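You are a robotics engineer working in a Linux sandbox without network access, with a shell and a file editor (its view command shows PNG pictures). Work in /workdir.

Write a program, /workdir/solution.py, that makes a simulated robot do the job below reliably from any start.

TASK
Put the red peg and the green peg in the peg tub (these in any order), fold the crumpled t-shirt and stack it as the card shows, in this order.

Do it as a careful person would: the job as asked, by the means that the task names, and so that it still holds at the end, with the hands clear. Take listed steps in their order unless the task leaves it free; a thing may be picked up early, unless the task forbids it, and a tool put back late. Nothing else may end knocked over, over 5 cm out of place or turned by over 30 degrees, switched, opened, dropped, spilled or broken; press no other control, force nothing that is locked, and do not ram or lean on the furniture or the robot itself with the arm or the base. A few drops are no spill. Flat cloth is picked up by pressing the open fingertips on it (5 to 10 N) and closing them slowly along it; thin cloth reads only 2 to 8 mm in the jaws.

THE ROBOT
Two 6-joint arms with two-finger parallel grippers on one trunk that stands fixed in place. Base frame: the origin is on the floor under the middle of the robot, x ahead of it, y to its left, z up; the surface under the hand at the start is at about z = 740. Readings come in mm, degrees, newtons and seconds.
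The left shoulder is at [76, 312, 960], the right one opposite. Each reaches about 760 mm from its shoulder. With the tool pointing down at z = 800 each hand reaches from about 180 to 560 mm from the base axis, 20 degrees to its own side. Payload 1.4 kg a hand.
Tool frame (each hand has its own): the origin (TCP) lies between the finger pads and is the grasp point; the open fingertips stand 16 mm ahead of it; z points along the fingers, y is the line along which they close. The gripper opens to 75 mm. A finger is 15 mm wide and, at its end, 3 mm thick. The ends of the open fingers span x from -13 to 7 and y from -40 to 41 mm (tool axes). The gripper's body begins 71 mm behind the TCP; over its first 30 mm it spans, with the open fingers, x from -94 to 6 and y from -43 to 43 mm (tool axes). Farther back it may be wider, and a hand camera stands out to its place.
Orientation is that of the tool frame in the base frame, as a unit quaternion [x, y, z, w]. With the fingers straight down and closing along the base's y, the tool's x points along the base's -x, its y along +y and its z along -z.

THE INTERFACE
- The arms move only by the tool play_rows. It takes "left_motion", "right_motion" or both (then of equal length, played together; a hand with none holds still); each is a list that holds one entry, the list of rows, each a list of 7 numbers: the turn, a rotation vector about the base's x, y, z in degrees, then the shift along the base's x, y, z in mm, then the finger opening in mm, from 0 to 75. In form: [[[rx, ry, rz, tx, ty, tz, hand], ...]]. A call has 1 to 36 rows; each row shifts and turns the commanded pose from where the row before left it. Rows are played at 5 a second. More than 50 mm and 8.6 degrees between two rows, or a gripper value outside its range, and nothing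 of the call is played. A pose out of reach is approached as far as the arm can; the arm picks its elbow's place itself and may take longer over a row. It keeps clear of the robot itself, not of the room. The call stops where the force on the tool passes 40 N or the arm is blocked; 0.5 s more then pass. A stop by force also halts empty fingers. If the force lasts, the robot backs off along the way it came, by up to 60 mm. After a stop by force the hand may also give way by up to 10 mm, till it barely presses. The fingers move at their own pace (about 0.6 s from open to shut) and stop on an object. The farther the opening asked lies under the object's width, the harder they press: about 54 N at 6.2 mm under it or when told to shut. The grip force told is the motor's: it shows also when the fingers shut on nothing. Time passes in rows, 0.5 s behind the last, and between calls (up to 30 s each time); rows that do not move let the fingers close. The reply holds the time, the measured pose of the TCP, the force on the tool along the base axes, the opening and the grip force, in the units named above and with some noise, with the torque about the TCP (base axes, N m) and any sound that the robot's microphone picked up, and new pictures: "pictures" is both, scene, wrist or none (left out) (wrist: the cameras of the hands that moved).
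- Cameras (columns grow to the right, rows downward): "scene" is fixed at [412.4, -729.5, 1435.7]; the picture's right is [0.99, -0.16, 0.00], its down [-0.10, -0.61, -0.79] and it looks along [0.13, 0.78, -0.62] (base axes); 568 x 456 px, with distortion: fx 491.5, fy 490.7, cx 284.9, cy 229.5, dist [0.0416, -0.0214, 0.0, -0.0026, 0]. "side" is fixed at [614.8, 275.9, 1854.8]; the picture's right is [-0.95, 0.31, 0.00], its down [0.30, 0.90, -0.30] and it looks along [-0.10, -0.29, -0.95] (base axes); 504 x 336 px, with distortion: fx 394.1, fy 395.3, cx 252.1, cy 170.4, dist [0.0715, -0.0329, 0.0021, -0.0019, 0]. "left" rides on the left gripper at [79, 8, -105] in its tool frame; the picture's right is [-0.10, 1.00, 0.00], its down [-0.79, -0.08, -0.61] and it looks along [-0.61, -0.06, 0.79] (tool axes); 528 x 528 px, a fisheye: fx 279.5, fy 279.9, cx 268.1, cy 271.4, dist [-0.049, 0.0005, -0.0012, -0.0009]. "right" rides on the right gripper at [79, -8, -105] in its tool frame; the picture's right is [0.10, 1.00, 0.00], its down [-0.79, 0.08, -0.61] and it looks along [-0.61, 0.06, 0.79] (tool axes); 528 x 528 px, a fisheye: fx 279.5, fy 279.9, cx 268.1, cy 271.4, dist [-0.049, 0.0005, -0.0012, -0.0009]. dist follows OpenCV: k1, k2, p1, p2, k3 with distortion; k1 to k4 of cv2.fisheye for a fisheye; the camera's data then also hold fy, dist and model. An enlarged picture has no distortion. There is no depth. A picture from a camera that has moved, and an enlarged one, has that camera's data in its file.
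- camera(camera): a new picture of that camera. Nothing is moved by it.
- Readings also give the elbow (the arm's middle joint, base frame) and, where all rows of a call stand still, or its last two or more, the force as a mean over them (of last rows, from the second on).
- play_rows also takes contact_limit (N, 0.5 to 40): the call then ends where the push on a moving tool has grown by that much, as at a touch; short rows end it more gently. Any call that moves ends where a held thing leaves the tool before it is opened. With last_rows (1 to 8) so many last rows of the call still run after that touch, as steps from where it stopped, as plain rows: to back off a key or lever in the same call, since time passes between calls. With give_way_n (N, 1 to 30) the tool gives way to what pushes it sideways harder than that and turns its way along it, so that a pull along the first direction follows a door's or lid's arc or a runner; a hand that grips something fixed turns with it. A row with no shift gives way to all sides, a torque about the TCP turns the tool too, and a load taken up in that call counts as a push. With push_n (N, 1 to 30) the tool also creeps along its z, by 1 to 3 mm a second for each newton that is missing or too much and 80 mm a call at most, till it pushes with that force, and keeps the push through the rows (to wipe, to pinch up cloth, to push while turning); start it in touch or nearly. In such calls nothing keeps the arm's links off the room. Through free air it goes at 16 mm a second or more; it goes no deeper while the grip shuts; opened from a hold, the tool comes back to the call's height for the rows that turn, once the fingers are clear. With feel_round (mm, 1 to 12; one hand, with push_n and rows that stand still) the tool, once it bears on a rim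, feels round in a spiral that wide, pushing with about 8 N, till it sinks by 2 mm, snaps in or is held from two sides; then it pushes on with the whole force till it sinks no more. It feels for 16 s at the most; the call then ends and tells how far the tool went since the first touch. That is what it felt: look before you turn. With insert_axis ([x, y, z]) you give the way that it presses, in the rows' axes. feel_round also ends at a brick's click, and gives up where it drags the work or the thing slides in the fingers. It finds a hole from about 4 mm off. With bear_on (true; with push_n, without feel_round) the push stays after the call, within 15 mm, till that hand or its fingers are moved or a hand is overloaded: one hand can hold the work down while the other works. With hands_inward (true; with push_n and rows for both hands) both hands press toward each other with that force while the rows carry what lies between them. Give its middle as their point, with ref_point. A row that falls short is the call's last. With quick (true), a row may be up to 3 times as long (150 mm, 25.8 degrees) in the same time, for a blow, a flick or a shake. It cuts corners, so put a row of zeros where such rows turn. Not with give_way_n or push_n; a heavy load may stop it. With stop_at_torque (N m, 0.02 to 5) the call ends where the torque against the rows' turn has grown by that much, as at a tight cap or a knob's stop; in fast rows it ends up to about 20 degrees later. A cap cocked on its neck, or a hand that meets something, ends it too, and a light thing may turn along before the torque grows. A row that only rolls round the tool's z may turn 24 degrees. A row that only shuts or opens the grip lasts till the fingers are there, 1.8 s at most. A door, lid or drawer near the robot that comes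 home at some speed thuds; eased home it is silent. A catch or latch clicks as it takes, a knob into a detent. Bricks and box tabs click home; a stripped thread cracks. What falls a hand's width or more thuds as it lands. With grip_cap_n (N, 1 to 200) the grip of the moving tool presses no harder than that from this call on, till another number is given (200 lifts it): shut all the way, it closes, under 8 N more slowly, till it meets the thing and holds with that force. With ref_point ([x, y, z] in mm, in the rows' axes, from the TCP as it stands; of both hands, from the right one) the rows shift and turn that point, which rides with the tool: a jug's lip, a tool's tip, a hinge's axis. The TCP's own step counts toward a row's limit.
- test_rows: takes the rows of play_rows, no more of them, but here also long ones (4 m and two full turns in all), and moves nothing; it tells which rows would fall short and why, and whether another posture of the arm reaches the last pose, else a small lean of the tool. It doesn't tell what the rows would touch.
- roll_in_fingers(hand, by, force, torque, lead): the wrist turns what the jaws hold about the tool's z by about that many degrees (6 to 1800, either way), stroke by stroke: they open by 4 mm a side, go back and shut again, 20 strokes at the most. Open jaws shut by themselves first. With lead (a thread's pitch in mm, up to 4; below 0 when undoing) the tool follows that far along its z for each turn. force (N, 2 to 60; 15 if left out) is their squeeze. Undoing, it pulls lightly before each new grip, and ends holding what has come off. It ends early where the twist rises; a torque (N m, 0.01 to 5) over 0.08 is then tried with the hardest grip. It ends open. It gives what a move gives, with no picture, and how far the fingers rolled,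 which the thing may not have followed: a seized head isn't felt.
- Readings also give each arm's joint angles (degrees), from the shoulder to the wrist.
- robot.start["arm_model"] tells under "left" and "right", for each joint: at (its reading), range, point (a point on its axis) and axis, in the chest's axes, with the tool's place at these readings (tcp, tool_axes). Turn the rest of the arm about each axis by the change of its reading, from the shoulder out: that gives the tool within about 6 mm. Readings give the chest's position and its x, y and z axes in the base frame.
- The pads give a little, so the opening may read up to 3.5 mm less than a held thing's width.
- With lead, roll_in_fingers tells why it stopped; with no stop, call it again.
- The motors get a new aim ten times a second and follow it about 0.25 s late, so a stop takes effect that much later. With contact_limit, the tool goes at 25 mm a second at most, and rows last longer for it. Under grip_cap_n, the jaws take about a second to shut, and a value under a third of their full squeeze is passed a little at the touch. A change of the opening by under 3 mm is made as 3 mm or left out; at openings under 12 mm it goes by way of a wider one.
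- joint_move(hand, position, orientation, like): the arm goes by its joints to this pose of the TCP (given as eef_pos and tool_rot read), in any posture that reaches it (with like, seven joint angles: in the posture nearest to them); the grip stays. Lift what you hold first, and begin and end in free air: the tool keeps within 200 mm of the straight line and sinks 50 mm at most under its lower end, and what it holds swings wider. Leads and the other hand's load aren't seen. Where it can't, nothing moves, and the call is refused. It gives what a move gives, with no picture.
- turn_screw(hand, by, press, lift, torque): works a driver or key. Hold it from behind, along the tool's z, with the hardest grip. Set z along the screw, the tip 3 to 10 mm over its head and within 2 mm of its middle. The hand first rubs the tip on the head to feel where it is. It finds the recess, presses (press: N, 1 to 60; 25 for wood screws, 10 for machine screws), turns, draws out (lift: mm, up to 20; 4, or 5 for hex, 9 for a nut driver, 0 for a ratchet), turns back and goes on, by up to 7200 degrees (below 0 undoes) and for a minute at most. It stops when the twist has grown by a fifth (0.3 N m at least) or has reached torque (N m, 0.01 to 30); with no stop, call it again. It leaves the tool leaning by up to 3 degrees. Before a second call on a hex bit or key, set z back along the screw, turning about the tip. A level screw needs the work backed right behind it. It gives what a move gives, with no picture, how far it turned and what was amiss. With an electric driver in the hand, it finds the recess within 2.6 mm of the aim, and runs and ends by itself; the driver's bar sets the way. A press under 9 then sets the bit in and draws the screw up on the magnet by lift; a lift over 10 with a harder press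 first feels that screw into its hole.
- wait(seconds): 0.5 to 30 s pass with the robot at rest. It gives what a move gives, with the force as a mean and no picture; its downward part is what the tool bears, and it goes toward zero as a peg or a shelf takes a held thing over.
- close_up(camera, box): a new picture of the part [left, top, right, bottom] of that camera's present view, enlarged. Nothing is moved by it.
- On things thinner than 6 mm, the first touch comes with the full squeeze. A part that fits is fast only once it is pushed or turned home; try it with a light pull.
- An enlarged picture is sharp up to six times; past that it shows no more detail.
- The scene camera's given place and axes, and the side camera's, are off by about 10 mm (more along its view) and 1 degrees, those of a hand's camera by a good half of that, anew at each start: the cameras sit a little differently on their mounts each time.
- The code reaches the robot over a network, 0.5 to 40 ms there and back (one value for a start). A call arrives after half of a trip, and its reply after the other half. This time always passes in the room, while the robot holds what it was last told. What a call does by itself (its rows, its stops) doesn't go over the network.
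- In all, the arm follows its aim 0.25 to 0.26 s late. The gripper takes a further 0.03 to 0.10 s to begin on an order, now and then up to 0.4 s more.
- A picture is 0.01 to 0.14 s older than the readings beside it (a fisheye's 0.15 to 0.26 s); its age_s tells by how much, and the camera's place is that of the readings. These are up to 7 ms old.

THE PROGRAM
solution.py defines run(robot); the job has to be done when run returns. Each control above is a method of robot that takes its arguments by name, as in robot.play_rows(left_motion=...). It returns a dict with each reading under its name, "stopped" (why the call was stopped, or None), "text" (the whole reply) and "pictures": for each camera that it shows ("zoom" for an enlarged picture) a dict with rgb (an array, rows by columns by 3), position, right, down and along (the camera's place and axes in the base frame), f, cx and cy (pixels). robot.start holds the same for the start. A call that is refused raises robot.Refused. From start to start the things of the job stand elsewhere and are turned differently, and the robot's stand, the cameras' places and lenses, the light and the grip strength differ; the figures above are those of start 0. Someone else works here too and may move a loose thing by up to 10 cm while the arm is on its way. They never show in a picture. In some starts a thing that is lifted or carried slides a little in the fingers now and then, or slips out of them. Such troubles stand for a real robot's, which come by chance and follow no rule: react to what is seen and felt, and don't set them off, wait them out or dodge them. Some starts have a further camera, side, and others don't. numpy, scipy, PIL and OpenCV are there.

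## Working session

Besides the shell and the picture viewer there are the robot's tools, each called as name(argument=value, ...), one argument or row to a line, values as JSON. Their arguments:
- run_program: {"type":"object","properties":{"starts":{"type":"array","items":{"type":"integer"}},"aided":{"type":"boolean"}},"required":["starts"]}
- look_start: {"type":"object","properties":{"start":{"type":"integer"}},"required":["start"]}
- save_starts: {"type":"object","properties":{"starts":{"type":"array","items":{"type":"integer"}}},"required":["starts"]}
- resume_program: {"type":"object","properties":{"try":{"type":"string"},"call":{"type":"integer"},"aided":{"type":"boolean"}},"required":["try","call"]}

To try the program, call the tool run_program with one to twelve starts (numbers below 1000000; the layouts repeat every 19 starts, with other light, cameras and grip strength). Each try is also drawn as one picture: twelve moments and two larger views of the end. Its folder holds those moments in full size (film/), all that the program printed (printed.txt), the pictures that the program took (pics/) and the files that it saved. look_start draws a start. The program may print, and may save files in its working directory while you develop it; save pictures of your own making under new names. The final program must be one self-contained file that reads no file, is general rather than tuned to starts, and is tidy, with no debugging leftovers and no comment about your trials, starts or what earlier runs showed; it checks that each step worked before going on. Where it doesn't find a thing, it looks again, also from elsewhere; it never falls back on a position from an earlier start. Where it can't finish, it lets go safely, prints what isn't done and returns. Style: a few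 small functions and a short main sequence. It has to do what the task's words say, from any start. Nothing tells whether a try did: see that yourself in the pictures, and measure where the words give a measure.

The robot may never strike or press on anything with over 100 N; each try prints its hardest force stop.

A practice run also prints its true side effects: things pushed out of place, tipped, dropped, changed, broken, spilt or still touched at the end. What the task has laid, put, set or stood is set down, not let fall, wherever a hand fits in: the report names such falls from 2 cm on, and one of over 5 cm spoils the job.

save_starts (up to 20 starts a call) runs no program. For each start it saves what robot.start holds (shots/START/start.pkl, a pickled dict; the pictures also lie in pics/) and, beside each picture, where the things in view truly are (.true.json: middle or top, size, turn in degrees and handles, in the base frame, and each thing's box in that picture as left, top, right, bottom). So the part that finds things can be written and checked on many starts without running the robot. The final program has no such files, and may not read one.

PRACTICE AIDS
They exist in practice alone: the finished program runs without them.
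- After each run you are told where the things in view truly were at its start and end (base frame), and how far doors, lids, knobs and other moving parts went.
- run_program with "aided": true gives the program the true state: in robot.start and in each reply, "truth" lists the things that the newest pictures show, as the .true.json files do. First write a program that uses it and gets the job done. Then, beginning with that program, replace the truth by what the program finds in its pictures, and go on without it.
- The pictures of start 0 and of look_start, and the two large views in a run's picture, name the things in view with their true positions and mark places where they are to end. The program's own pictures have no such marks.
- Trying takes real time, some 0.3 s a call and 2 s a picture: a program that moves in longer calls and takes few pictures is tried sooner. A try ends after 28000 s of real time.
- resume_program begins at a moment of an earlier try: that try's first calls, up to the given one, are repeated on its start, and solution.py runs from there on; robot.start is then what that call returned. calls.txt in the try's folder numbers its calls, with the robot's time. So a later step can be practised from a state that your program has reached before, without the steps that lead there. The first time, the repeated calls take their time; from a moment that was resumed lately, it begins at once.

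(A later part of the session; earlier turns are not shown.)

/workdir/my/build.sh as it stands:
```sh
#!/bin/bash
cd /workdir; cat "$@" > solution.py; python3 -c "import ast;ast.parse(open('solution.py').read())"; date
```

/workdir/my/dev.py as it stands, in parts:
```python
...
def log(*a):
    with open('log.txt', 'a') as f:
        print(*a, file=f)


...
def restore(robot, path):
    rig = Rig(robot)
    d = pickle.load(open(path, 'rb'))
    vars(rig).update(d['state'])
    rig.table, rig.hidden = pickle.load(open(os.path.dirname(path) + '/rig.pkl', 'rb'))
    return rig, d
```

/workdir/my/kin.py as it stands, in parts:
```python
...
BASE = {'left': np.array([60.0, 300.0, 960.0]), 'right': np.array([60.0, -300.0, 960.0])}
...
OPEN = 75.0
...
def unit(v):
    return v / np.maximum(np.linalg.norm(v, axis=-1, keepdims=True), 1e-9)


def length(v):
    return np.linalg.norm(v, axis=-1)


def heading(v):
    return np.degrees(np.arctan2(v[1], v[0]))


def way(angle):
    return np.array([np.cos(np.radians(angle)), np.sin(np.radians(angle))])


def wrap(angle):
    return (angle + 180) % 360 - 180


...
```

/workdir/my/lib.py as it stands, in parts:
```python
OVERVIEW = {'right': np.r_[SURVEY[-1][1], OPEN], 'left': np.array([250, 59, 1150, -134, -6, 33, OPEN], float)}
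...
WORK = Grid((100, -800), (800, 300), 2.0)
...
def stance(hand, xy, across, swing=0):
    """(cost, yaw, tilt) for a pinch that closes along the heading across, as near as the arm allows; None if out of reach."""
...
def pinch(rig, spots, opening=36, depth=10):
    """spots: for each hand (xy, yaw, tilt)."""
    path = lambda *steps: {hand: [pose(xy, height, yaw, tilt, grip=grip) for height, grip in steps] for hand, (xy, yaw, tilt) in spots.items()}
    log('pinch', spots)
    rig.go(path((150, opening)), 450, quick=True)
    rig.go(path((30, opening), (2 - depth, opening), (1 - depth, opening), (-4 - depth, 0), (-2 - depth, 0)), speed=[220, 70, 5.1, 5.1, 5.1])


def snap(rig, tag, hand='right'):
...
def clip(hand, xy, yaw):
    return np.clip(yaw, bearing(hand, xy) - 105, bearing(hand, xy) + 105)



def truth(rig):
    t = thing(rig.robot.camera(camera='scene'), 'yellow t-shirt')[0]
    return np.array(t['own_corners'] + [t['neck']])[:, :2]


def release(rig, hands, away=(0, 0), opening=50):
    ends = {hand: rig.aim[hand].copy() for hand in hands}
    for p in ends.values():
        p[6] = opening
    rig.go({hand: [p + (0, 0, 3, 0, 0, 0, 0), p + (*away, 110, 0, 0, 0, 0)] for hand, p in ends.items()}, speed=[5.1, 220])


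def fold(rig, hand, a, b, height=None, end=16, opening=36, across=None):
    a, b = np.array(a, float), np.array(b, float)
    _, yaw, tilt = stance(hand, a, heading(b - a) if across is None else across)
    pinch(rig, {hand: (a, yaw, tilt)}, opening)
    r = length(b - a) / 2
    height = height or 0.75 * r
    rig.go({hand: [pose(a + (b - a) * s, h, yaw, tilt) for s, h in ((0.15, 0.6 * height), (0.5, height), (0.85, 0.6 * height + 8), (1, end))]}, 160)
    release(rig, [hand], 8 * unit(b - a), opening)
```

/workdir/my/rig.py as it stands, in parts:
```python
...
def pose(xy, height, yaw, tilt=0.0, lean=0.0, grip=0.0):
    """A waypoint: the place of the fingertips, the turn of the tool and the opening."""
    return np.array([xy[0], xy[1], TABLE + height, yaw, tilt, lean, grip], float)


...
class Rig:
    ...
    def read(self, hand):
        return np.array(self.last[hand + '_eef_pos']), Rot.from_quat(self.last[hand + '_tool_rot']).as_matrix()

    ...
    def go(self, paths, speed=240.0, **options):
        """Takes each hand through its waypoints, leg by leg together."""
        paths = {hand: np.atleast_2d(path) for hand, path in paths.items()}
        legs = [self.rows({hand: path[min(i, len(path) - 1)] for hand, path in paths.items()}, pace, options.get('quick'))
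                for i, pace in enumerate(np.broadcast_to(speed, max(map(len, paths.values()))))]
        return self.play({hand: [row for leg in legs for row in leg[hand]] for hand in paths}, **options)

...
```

```bash
cd /workdir; G="(140,-450),(680,130)" python3 my/show.py 1 3 'runs/009_start16/k*'; cut -c1-200 runs/009_start16/log.txt; tail -1 runs/009_start16/calls.txt
```

```text
pinch {'right': (array([ 545., -358.]), np.float64(-1.8194805529038849), 4)}
  [143.8|134] r [ 540 -358  892] e[-5  0  2  0  0  0] F[-13   2  -3] w36.0 f0 stops so far: 1
  [147.1|151] r [ 548 -358  743] e[ 2  0 15  0 -1  0] F[0 0 4] w1.2 f55 stops so far: 1
  [149.7|216] r [ 546 -161  759] e[ 0 -1  3  0  0  0] F[-1 -1  2] w1.2 f55 stops so far: 1
  [151.4|235] r [ 546 -154  862] e[ 0 -2 -4  0  0  0] F[11  4  1] w35.8 f0 stops so far: 1
  [153.3|238] r [ 269 -167 1093] e[-2  2  3  1 -1  0] F[0 0 2] w74.9 f0 l [279 259 959] e[-1 -1 -1  0  0  0] F[ 0  0 -1] w72.5 f0 stops so far: 1
locate 56 [-0.5  0.2  0.   0.8  1.5  2.7] 0.29
## 1 sleeve t=154.4 open 0.76 top 776.0 [[218, -289, 748], [199, -9, 752], [521, 21, 741], [539, -209, 762], [612, -177, 742]]
pinch {'right': (array([ 225., -311.]), np.float64(1.1859251657096457), -20)}
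  [157.5|245] r [ 224 -311  892] e[-1  0  2  0  0  0] F[2 0 1] w36.0 f0 stops so far: 1
  [159.4|248] r [ 226 -312  745] e[ 0  0 17  0  0  0] F[0 0 0] w36.0 f0 stops so far: 2, the hardest at 40 N stopped in row 7 (right hand): the force on the tool passed its limit at 40 N (the readings
  [161.1|255] r [ 224 -205  757] e[-1 -2  1  0  0  0] F[-2 -2  1] w0.0 f42 stops so far: 2, the hardest at 40 N
  [162.8|262] r [ 225 -195  864] e[ 0  0 -2  0  0  0] F[-1  0 -1] w35.8 f0 stops so far: 2, the hardest at 40 N
  [166.0|268] r [ 271 -169 1089] e[ 1  0 -1  0  0  0] F[-2  3  4] w74.9 f0 l [279 259 959] e[ 0 -1 -1  0  0  0] F[0 0 1] w72.5 f0 stops so far: 2, the hardest at 40 N
locate 58 [-0.6  0.2  0.1  1.2  2.4  1.7] 0.21
## 2 hem t=167.0 open 0.76 top 774.0 [[222, -288, 753], [199, -9, 752], [521, 21, 741], [539, -209, 762], [612, -177, 742]]
pinch {'right': (array([400., -11.]), np.float64(0.36453657309736087), 0)}
  [169.2|273] r [397 -12 888] e[-3 -1 -2  0  0  0] F[-10  -7  -3] w35.8 f0 stops so far: 2, the hardest at 40 N
  [172.5|287] r [402 -10 742] e[ 1  1 14  0  0  0] F[-3 -2  4] w1.9 f55 stops so far: 2, the hardest at 40 N
  [174.4|309] r [ 398 -116  755] e[-2  3 -1  0  0  0] F[-2  1  1] w1.9 f55 stops so far: 2, the hardest at 40 N
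  [176.2|320] r [ 399 -126  863] e[-1  1 -3  0  1  0] F[ 0 -1 -3] w35.8 f0 stops so far: 2, the hardest at 40 N
  [178.2|323] r [ 271 -171 1092] e[ 1 -1  2  1  0  0] F[1 0 0] w74.9 f0 l [279 258 959] e[ 0 -2 -1  0  0  0] F[-1 -1  0] w72.5 f0 stops so far: 2, the hardest at 40 N
locate 57 [-0.5  0.1 -0.2  0.7  1.3  1.8] 0.21
## 3 mid t=179.2 open 0.62 top 773.0 [[223, -282, 750], [228, -8, 759], [483, -30, 741], [536, -202, 763], [610, -170, 742]]
118 179.3 s camera
```

View /workdir/my/a.png

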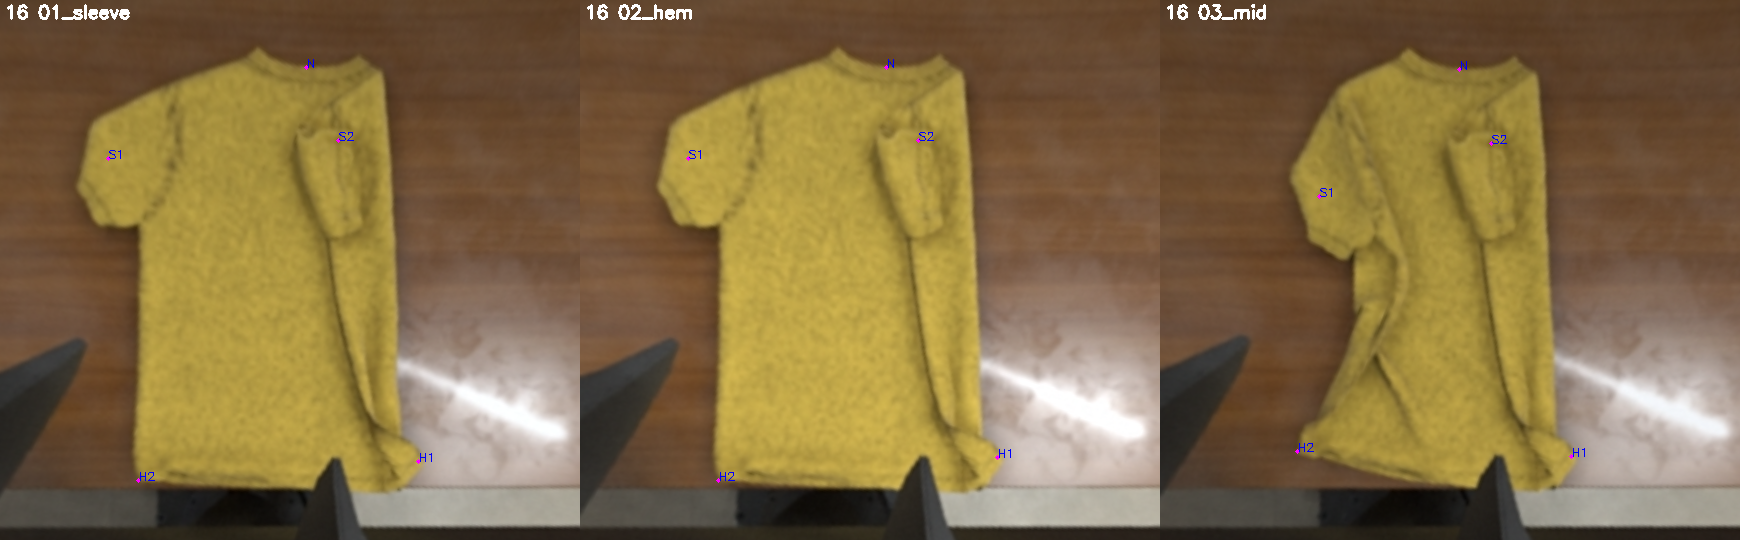

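```bash
cd /workdir
python3 - <<'E'
s=open('my/lib.py').read()
s=s[:s.index('def fold(')]
s+='''
def nip(rig, spots, bite=20, opening=40, depth=10):
    """spots: for each hand (edge point, heading into the cloth). The inner finger stays, the outer one sweeps the edge up."""
    paths = {}
    for hand, (edge, inward, *given) in spots.items():
        end = edge + bite * way(inward)
        begin = end - opening / 2 * way(inward)
        yaw, tilt = given or stance(hand, begin, inward)[1:]
        paths[hand] = [pose(begin, 150, yaw, tilt, grip=opening), pose(begin, 30, yaw, tilt, grip=opening), pose(begin, 1 - depth, yaw, tilt, grip=opening), pose(begin, -depth, yaw, tilt, grip=opening),
                       pose(end, -depth - 2, yaw, tilt), pose(end, -depth, yaw, tilt)]
        log('nip', hand, edge, round(inward), round(yaw), tilt)
    rig.go({h: p[:1] for h, p in paths.items()}, 450, quick=True)
    rig.go({h: p[1:] for h, p in paths.items()}, speed=[220, 60, 5.1, opening / 2 + 0.5, 5.1])


def flip(rig, hand, b, arc=0.55, end=14, opening=30):
    p = rig.aim[hand].copy()
    a = p[:2]
    height = arc * length(b - a) / 2 + 8
    rig.go({hand: [pose(a, 8, *p[3:5])] + [pose(a + (b - a) * s, h, *p[3:5]) for s, h in ((0.25, 0.7 * height), (0.55, height), (0.85, 0.5 * height + end), (1, end))]}, 160)
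    release(rig, [hand], 12 * unit(b - a), opening)

'''
open('my/lib.py','w').write(s)
E
cat > my/e5.py <<'E'

def frame(rig):
    c = truth(rig)
    hem = c[:2].mean(0)
    v = unit(c[4] - hem)
    return hem, np.array([-v[1], v[0]]), v


def run(robot):
    rig, d = restore(robot, '/workdir/runs/008_start16/k01_hem.pkl')
    OVERVIEW['right'] = np.array([280, -190, 1090, 146, -22, -10, OPEN], float)
    nip(rig, {'right': (np.array([610., -161]), 180)})
    p = rig.aim['right'].copy()
    rig.go({'right': [pose(p[:2], 12, *p[3:5]), pose(p[:2] + (50, 0), 12, *p[3:5])]}, 100)
    release(rig, ['right'], (5, 0), 30)
    pts = snap(rig, 'drag')
    o, u, v = frame(rig)
    for side in (-1, 1):
        local = np.c_[(pts - o) @ u * side, (pts - o) @ v]
        edge = local[abs(local[:, 1] - 25) < 5, 0].max()
        nip(rig, {'right': (o + side * edge * u + 22 * v, heading(-side * u))})
        flip(rig, 'right', o + side * (2 * 86 - (edge - 20) + 6) * u + 22 * v)
        pts = snap(rig, 'hem')
        local = np.c_[(pts - o) @ u * side, (pts - o) @ v]
        edge = local[abs(local[:, 1] - 330) < 5, 0].max()
        nip(rig, {'right': (o + side * edge * u + 330 * v, heading(-side * u))})
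        flip(rig, 'right', o + side * (2 * 93 - (edge - 20) + 8) * u + 330 * v, end=20)
        pts = snap(rig, 'sleeve')
E
my/build.sh my/kin.py my/see.py my/rig.py my/dev.py my/lib.py my/e5.py
```

```text
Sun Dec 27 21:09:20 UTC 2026
```

resume_program(
  try="008_start16",
  call=94,
  aided=true,
)

```text
start 16: the program ran to its end; ended at 204 s after 41 calls; force stops 0; side effects: none; picture: runs/010_start16/film.png
truly, at the start (base frame, mm): red peg middle [516.0, 502.0, 747.0], turned -102.0 degrees; peg tub top [601.0, 369.0, 744.0], turned -85.0 degrees; green peg middle [550.0, 220.0, 747.0], turned -38.0 degrees; yellow t-shirt middle [496.0, 47.0, 768.0], its own corners (two of the hem, then the upper outer ends) [[495.0, -10.0, 741.0], [404.0, 62.0, 742.0], [402.0, 55.0, 742.0], [548.0, 42.0, 741.0]], the middle of its top edge [531.0, 113.0, 745.0], 19% lying open; folded yellow t-shirt middle [335.0, 381.0, 771.0], turned -87.0 degrees; folded yellow t-shirt middle [348.0, 375.0, 750.0], turned -89.0 degrees
truly, at the end (base frame, mm): red peg middle [516.0, 502.0, 747.0], turned -102.0 degrees; peg tub top [601.0, 369.0, 744.0], turned -85.0 degrees; green peg middle [550.0, 220.0, 747.0], turned -38.0 degrees; yellow t-shirt middle [423.0, -173.0, 747.0], its own corners (two of the hem, then the upper outer ends) [[214.0, -204.0, 754.0], [212.0, -45.0, 754.0], [531.0, -122.0, 764.0], [504.0, -330.0, 741.0]], the middle of its top edge [621.0, -165.0, 742.0], 71% lying open; folded yellow t-shirt middle [335.0, 381.0, 771.0], turned -87.0 degrees; folded yellow t-shirt middle [348.0, 375.0, 750.0], turned -89.0 degrees; peg tub middle [601.0, 369.0, 762.0], turned -85.0 degrees
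```

```bash
cd /workdir; G="(170,-400),(700,80)" python3 my/show.py 1.3 5 'runs/010_start16/k*'; grep -v 'w7[0-9]' runs/010_start16/log.txt | cut -c1-150 | sed 's/stops so far.*//' ; tail -1 runs/010_start16/calls.txt
```

```text
nip right [ 610. -161.] 180 69 28
  [143.7|2] r [ 607 -160  892] e[-3  1  2  0  0  0] F[-12   0  -3] w40.1 f0 
  [147.3|19] r [ 606 -157  744] e[15  4 14  1 -4  0] F[-3 -2  3] w1.4 f50 
  [148.8|31] r [ 636 -160  753] e[-4  1  1  0  0  0] F[-12  -1   1] w0.5 f44 
  [150.6|38] r [ 646 -161  858] e[ 1  0 -4  0  0  0] F[-11   0  -1] w29.5 f0 
locate 76 [-0.5  0.1 -0.2  1.1  1.3  2.1] 0.23
## 1 drag t=153.2 open 0.93 top 769.0 [[212, -318, 744], [214, -11, 752], [533, 23, 741], [523, -331, 741], [636, -160, 744]]
nip right [ 236.7 -324. ] 91 2 -12
  [155.3|46] r [ 239 -323  892] e[2 1 2 0 0 0] F[-1  1  1] w40.1 f0 
  [158.9|60] r [ 235 -311  744] e[-1 -6 14 -1  1  1] F[ 2  1 13] w1.9 f54 
  [160.6|71] r [ 234 -205  754] e[-2 -2  0  0  0  0] F[-4 -1  2] w1.9 f53 
  [162.3|78] r [ 235 -190  862] e[-1  0 -2  0  0  0] F[ 0 -1 -3] w29.8 f0 
locate 78 [-0.5  0.1  0.1  1.   2.2  2.3] 0.25
## 2 hem t=165.1 open 0.84 top 770.0 [[214, -204, 757], [214, -12, 751], [534, 23, 741], [508, -324, 741], [626, -170, 743]]
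nip right [ 545.1 -360. ] 91 -2 4
  [167.2|85] r [ 543 -363  890] e[-3 -3 -1  0  0  0] F[-11   2  -2] w40.1 f0 
  [170.7|96] r [ 547 -348  742] e[ 2 -8 12 -1 -1  0] F[-6 -1  5] w0.0 f15 
  [173.0|104] r [ 541 -177  761] e[-2 -1  1  0  0  0] F[-2 -1  0] w0.0 f15 
  [174.8|105] r [ 544 -166  867] e[ 1 -2 -3  0  0  0] F[11  2  2] w29.5 f0 
locate 78 [-0.5  0.1 -0.1  1.2  1.2  2. ] 0.25
## 3 sleeve t=177.8 open 0.85 top 769.0 [[216, -205, 756], [214, -12, 751], [535, 23, 741], [504, -330, 741], [624, -175, 742]]
nip right [233.3  -6. ] -89 -1 -16
  [180.9|112] r [235  -5 891] e[1 1 1 0 0 0] F[3 2 1] w39.6 f0 
  [184.5|123] r [233 -13 745] e[-1 12 15  2  1 -1] F[1 4 6] w1.9 f49 
  [186.0|130] r [ 236 -123  756] e[1 2 2 0 0 0] F[ 3  3 -1] w1.9 f49 
  [187.7|136] r [ 233 -136  862] e[-2  1 -2  0  0  0] F[-1  1 -3] w30.0 f0 
locate 75 [-0.5  0.2  0.1  1.4  2.   2.8] 0.22
## 4 hem t=191.3 open 0.77 top 772.0 [[214, -203, 754], [214, -110, 767], [516, 13, 741], [504, -330, 741], [622, -171, 742]]
nip right [540.9  36.1] -89 0 28
  [193.4|144] r [540  36 891] e[-1 -1  0  0  0  0] F[-8 -8 -1] w40.1 f0 
  [197.0|157] r [550  30 745] e[ 8 14 15  2 -3  0] F[4 3 3] w1.9 f46 
  [199.3|172] r [ 543 -144  761] e[0 0 1 0 0 0] F[-3  0  1] w1.9 f47 
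  [201.0|181] r [ 542 -156  865] e[-1  0 -5 -1  0  0] F[-1  0 -3] w29.8 f0 
locate 77 [-0.5  0.1 -0.2  1.5  1.5  1.8] 0.21
## 5 sleeve t=204.0 open 0.71 top 777.0 [[214, -204, 754], [212, -45, 754], [531, -122, 764], [504, -330, 741], [621, -165, 742]]
135 204.1 s camera
```

View /workdir/my/a.png

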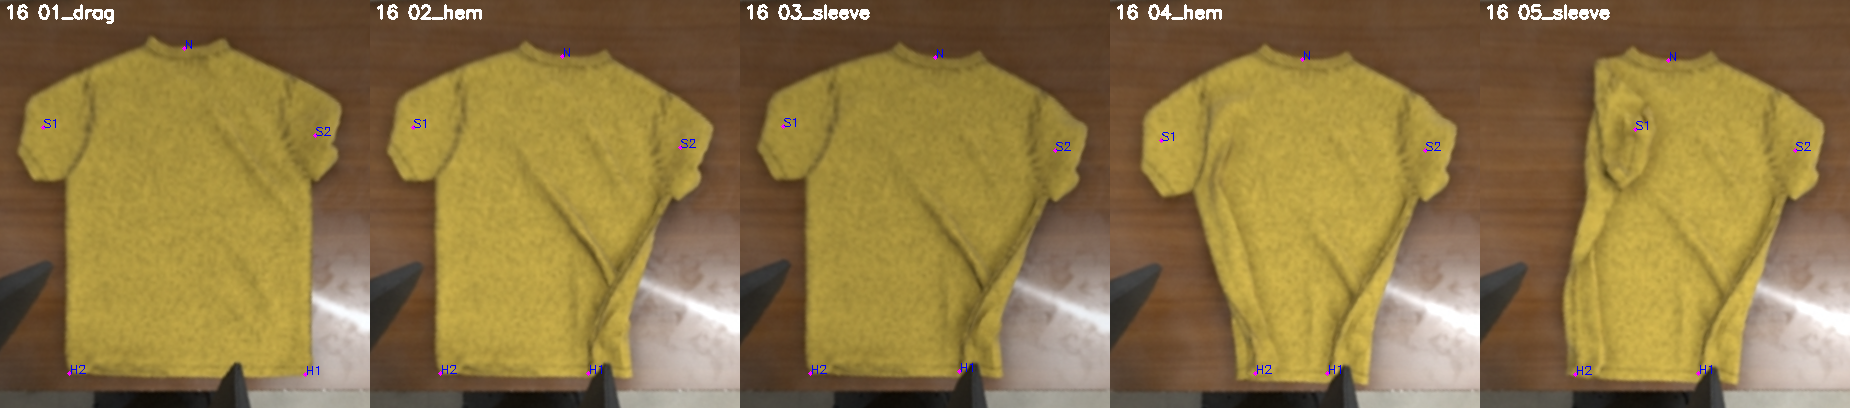

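```bash
cd /workdir
sed -n 95,106p runs/010_start16/calls.txt | tr '\n' ';'
python3 - <<'E'
s=open('my/lib.py').read()
s=s[:s.index('def nip(')]
s+='''
def take(rig, spots, opening=40, bite=32):
    """spots: for each hand (edge point, heading into the cloth)."""
    full = {}
    for hand, (edge, inward, *given) in spots.items():
        xy = edge + (bite - opening / 2) * way(inward)
        full[hand] = (xy, *(given or stance(hand, xy, inward)[1:]))
    pinch(rig, full, opening)


def carry(rig, steps, speed=220):
    """steps: (left xy, left height, right xy, right height); the tools turn with the line between the hands."""
    first = {hand: rig.aim[hand].copy() for hand in BASE}
    side = heading(first['left'][:2] - first['right'][:2])
    paths = {hand: [] for hand in BASE}
    for l, hl, r, hr in steps:
        turned = wrap(heading(np.subtract(l, r)) - side)
        for hand, xy, h in (('left', l, hl), ('right', r, hr)):
            paths[hand].append(pose(xy, h, clip(hand, xy, first[hand][3] + turned), min(first[hand][4], 0)))
    return rig.go(paths, speed)


def frame(rig):
    c = truth(rig)
    hem = c[:2].mean(0)
    v = unit(c[4] - hem)
    return hem, np.array([-v[1], v[0]]), v


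def farthest(pts, d):
    return pts[(pts @ d).argmax()]

'''
open('my/lib.py','w').write(s)
E
cat > my/e5.py <<'E'

def run(robot):
    rig, d = restore(robot, '/workdir/runs/010_start16/k01_drag.pkl')
    pts = WORK.xy(np.argwhere(d['mask']))
    s, h = farthest(pts, way(55)), farthest(pts, way(135))
    log(s, h)
    take(rig, {'left': (s, -125), 'right': (h, -45)})
    l, r = rig.aim['left'][:2].copy(), rig.aim['right'][:2].copy()
    w = length(l - r) - 12
    both = lambda x, z, dx=0, dz=0: ((x + dx, -135), z + dz, (x, -135 - np.sqrt(w * w - dx * dx - dz * dz)), z)
    carry(rig, [(l, 80, r, 80), both(450, 410, 0, 35), both(600, 400, 0, 35), both(620, 335, -20, 30), both(420, 170, -30, 20), both(268, 24, -35), both(262, 14, -35)])
    release(rig, BASE, (0, 0), 40)
    snap(rig, 'y')
E
my/build.sh my/kin.py my/see.py my/rig.py my/dev.py my/lib.py my/e5.py
```

```text
95 143.7 s play_rows;96 147.3 s play_rows;97 148.8 s play_rows;98 150.6 s play_rows;99 152.2 s play_rows;100 153.2 s wait;101 153.2 s camera;102 153.3 s camera;103 153.4 s camera;104 155.3 s play_rows;105 158.9 s play_rows;106 160.6 s play_rows;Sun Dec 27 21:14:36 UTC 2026
```

```bash
cd /workdir && ls my runs && cat my/kin.py my/rig.py
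```

```text
my:
a.png
ba.py
build.sh
cam.py
dev.py
e1.py
e2.py
e3.py
e4.py
e5.py
kin.py
lib.py
maps.py
motion.py
o1
o2
rig.py
scene0.png
scene1.png
see.py
show.py
side0.png
side1.png
t1.py
t2.py
t3.py
t4.py
t5.py
t6.py
t7.py
tab.py
tops.py

runs:
002_start7
003_start7
004_start0
004_start13
004_start18
004_start3
005_start0
005_start1
005_start13
005_start14
005_start16
005_start18
005_start3
005_start8
006_start13
006_start14
006_start3
007_start0
007_start1
007_start13
007_start14
007_start15
007_start16
007_start18
007_start2
007_start3
007_start4
007_start5
007_start8
008_start16
009_start16
010_start16
import cv2
import numpy as np
from scipy import ndimage, optimize
from scipy.spatial.transform import Rotation as Rot

TABLE = 740.0
BASE = {'left': np.array([60.0, 300.0, 960.0]), 'right': np.array([60.0, -300.0, 960.0])}
UP = np.array([0.0, 0.0, 1.0])
OPEN = 75.0
TIP = np.array([0.0, 0.0, 16.0])
HAND_CORNERS = np.array([[79, 0, -121], [-94, 43, -100], [-94, -43, -100], [6, 43, -100], [6, -43, -100]])


# ---------------------------------------------------------------- geometry of the arms

def unit(v):
    return v / np.maximum(np.linalg.norm(v, axis=-1, keepdims=True), 1e-9)


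def length(v):
    return np.linalg.norm(v, axis=-1)


def heading(v):
    return np.degrees(np.arctan2(v[1], v[0]))


def way(angle):
    return np.array([np.cos(np.radians(angle)), np.sin(np.radians(angle))])


def wrap(angle):
    return (angle + 180) % 360 - 180


def at(xy, height):
    return np.array([xy[0], xy[1], TABLE + height])


def turn(vector):
    """The matrix of a rotation vector in degrees."""
    return cv2.Rodrigues(np.radians(vector))[0]


def tool(yaw, tilt=0.0, lean=0.0):
    """Tool axes: fingers down, tipped by tilt toward the heading yaw, closing across that heading."""
    return turn(yaw * UP) @ turn([0, -tilt, 0]) @ turn([lean, 0, 0]) @ np.diag([-1.0, 1.0, -1.0])


def bearing(hand, pos):
    return heading(np.asarray(pos)[:2] - BASE[hand][:2])


def slack(hand, tip, rot):
    """How far a pose of the fingertips lies inside the arm's limits (degrees; 2 mm of stretch count as one)."""
    x, z = rot[:, 0], rot[:, 2]
    wrist = tip - 182.3 * z - 44.0 * x - BASE[hand]
    swing = np.arctan2(wrist[1], wrist[0])
    out, side = np.array([np.cos(swing), np.sin(swing), 0]), np.array([-np.sin(swing), np.cos(swing), 0])
    pitch = np.arctan2(z @ out, -z[2])
    ahead = np.cos(pitch) * out + np.sin(pitch) * UP
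    far, high = wrist @ out - 20 - 74 * np.sin(pitch), wrist[2] + 74 * np.cos(pitch)
    span = np.hypot(far, high)
    bend = np.arccos(max(-1, min(1, (span ** 2 - 264 ** 2 - 252.2 ** 2) / (2 * 264 * 252.2))))
    shoulder = np.arctan2(far, high) - np.arctan2(252.2 * np.sin(bend), 264 + 252.2 * np.cos(bend))
    swing, shoulder, bend, pitch, lean, roll = np.degrees([swing, shoulder, bend, pitch, np.arcsin(z @ side), np.arctan2(-rot[:, 1] @ ahead, -x @ ahead)])
    parts = tip + HAND_CORNERS @ rot.T
    return min(110 - abs(swing), shoulder + 60, 115 - shoulder, 143 - bend, 87 - abs(166.2 - pitch - shoulder - bend),
               75 - abs(lean), 116 - abs(roll), (514 - span) / 2, np.maximum(parts[:, 0] - 176, parts[:, 2] - 925).min() / 2)


def within_reach(hand, tip, rot):
    """The tool axes, pitched outward no more than the arm needs to bring the fingertips to tip."""
    axis = np.r_[way(bearing(hand, tip) - 90), 0]
    room = lambda pitch: min(2, slack(hand, tip, turn(pitch * axis) @ rot))
    if room(0) >= 2:
        return rot
    best = max(sorted(range(-60, 131, 10), key=abs), key=room)
    for step in np.sign(best) * np.array([5, 2.5, 1.2, 0.6]):
        best -= step * (room(best - step) >= 2)
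    return turn(best * axis) @ rot


def bent(hand, pos, rot, errors):
    """The true pose of the tool, from the pose read and its errors (turn and shift, in the arm's own plane)."""
    plane = turn(bearing(hand, pos) * UP)
    return pos + plane @ errors[3:6], turn(plane @ errors[:3]) @ rot


# ---------------------------------------------------------------- the two arms

def pose(xy, height, yaw, tilt=0.0, lean=0.0, grip=0.0):
    """A waypoint: the place of the fingertips, the turn of the tool and the opening."""
    return np.array([xy[0], xy[1], TABLE + height, yaw, tilt, lean, grip], float)


def other(hand):
    return 'left' if hand == 'right' else 'right'


class Rig:
    """Moves the fingertips along waypoints and takes pictures whose pose is known."""

    def __init__(self, robot):
        self.robot, self.last = robot, robot.start
        self.errors = {hand: np.zeros(12) for hand in BASE}
        self.sent = {hand: self.read(hand) for hand in BASE}
        self.aim = {hand: np.r_[pos + rot @ TIP, heading(-rot[:, 0]), 0, 0, OPEN] for hand, (pos, rot) in self.sent.items()}
        self.hidden, self.table = {}, None

    def read(self, hand):
        return np.array(self.last[hand + '_eef_pos']), Rot.from_quat(self.last[hand + '_tool_rot']).as_matrix()

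    def tip(self, hand):
        pos, rot = bent(hand, *self.read(hand), self.errors[hand])
        return pos + rot @ TIP

    def width(self, hand):
        return self.last[hand + '_grip_width']

    def order(self, hand, waypoint):
        """The pose that the motors must read to bring the fingertips to a waypoint."""
        tip, rot = bent(hand, waypoint[:3], tool(*waypoint[3:6]), -self.errors[hand])
        rot = within_reach(hand, tip, rot)
        return tip - rot @ TIP, rot

    def step(self, hand, pos, rot):
        return np.r_[Rot.from_matrix(rot @ self.sent[hand][1].T).as_rotvec(degrees=True), pos - self.sent[hand][0]]

    def rows(self, goals, speed, quick):
        """Rows that take the hands from their aims to the goals together."""
        limits = np.array([min(speed / 5, 120 if quick else 44), 25 if quick else 8.3])
        gaps = [goals[hand] - self.aim[hand] for hand in goals]
        count = int(np.ceil(max(1, *(length(gap[:3]) / limits[0] for gap in gaps), *(length(gap[3:6]) / limits[1] for gap in gaps))))
        rows = {hand: [] for hand in goals}
        for share in np.arange(1, count + 1) / count:
            waypoints = {hand: self.aim[hand] + share * gap for hand, gap in zip(goals, gaps)}
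            orders = {hand: self.order(hand, waypoint) for hand, waypoint in waypoints.items()}
            parts = int(np.ceil(max(1, *(length(self.step(hand, *order)[:3]) / limits[1] for hand, order in orders.items()))))
            for left in range(parts, 0, -1):
                for hand, order in orders.items():
                    step = np.round(self.step(hand, *order) / left, 1)
                    self.sent[hand] = self.sent[hand][0] + step[3:], turn(step[:3]) @ self.sent[hand][1]
                    rows[hand].append([*step, waypoints[hand][6]])
        self.aim.update({hand: goal.copy() for hand, goal in goals.items()})
        return rows

    def play(self, rows, **options):
        """Plays rows in as many calls as they need; tells whether all were played."""
        for first in range(0, len(next(iter(rows.values()))), 36):
            self.last = self.robot.play_rows(**{hand + '_motion': [np.array(r[first:first + 36]).tolist()] for hand, r in rows.items()}, **options)
            report(self, rows, first)  # dev
            short = bool(self.last['stopped']) or 'out of reach' in self.last['text']
            if short:
                for hand in rows:
                    self.sent[hand], self.aim[hand][:3] = self.read(hand), self.tip(hand)
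                return False
        return True

    def go(self, paths, speed=240.0, **options):
        """Takes each hand through its waypoints, leg by leg together."""
        paths = {hand: np.atleast_2d(path) for hand, path in paths.items()}
        legs = [self.rows({hand: path[min(i, len(path) - 1)] for hand, path in paths.items()}, pace, options.get('quick'))
                for i, pace in enumerate(np.broadcast_to(speed, max(map(len, paths.values()))))]
        return self.play({hand: [row for leg in legs for row in leg[hand]] for hand in paths}, **options)

    def shot(self, hand):
        return hand, self.read(hand), self.robot.camera(camera=hand)['pictures'][hand]

    def look(self, hand):
        self.last = self.robot.wait(seconds=0.5)
        return locate(self.shot(hand), self.hidden[hand], self.errors[hand], self.table)

    def survey(self):
        """Looks over the table from several poses and learns the errors of both arms from that."""
        shots = []
        for poses in SURVEY:
            self.go({hand: np.r_[p, OPEN] for hand, p in zip(BASE, poses)})
            shots += [self.shot(hand) for hand in BASE]
        masks = {hand: finger_mask([View(shot[2]) for shot in shots if shot[0] == hand]) for hand in BASE}
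        self.hidden = {hand: ndimage.binary_dilation(mask, iterations=3) for hand, mask in masks.items()}
        self.errors, views = calibrate(shots, self.hidden, {hand: finger_tips(mask) for hand, mask in masks.items()})
        self.table = chart(views)
        return views


SURVEY = [((300, 260, 980, -10, 0, 0), (330, -150, 980, 20, 0, 0)),
          ((430, 230, 920, 10, 0, 0), (430, -330, 920, -20, 0, 0)),
          ((480, 130, 940, -30, 12, 0), (440, -420, 950, -70, 0, 0)),
          ((350, 130, 930, -80, 0, 0), (480, -200, 930, 50, 8, 0)),
          ((335, 110, 1110, -140, -17, 18), (400, -400, 960, 60, 0, 0)),
          ((260, 300, 980, -30, 0, 0), (300, -215, 1090, 140, -20, -13))]
```

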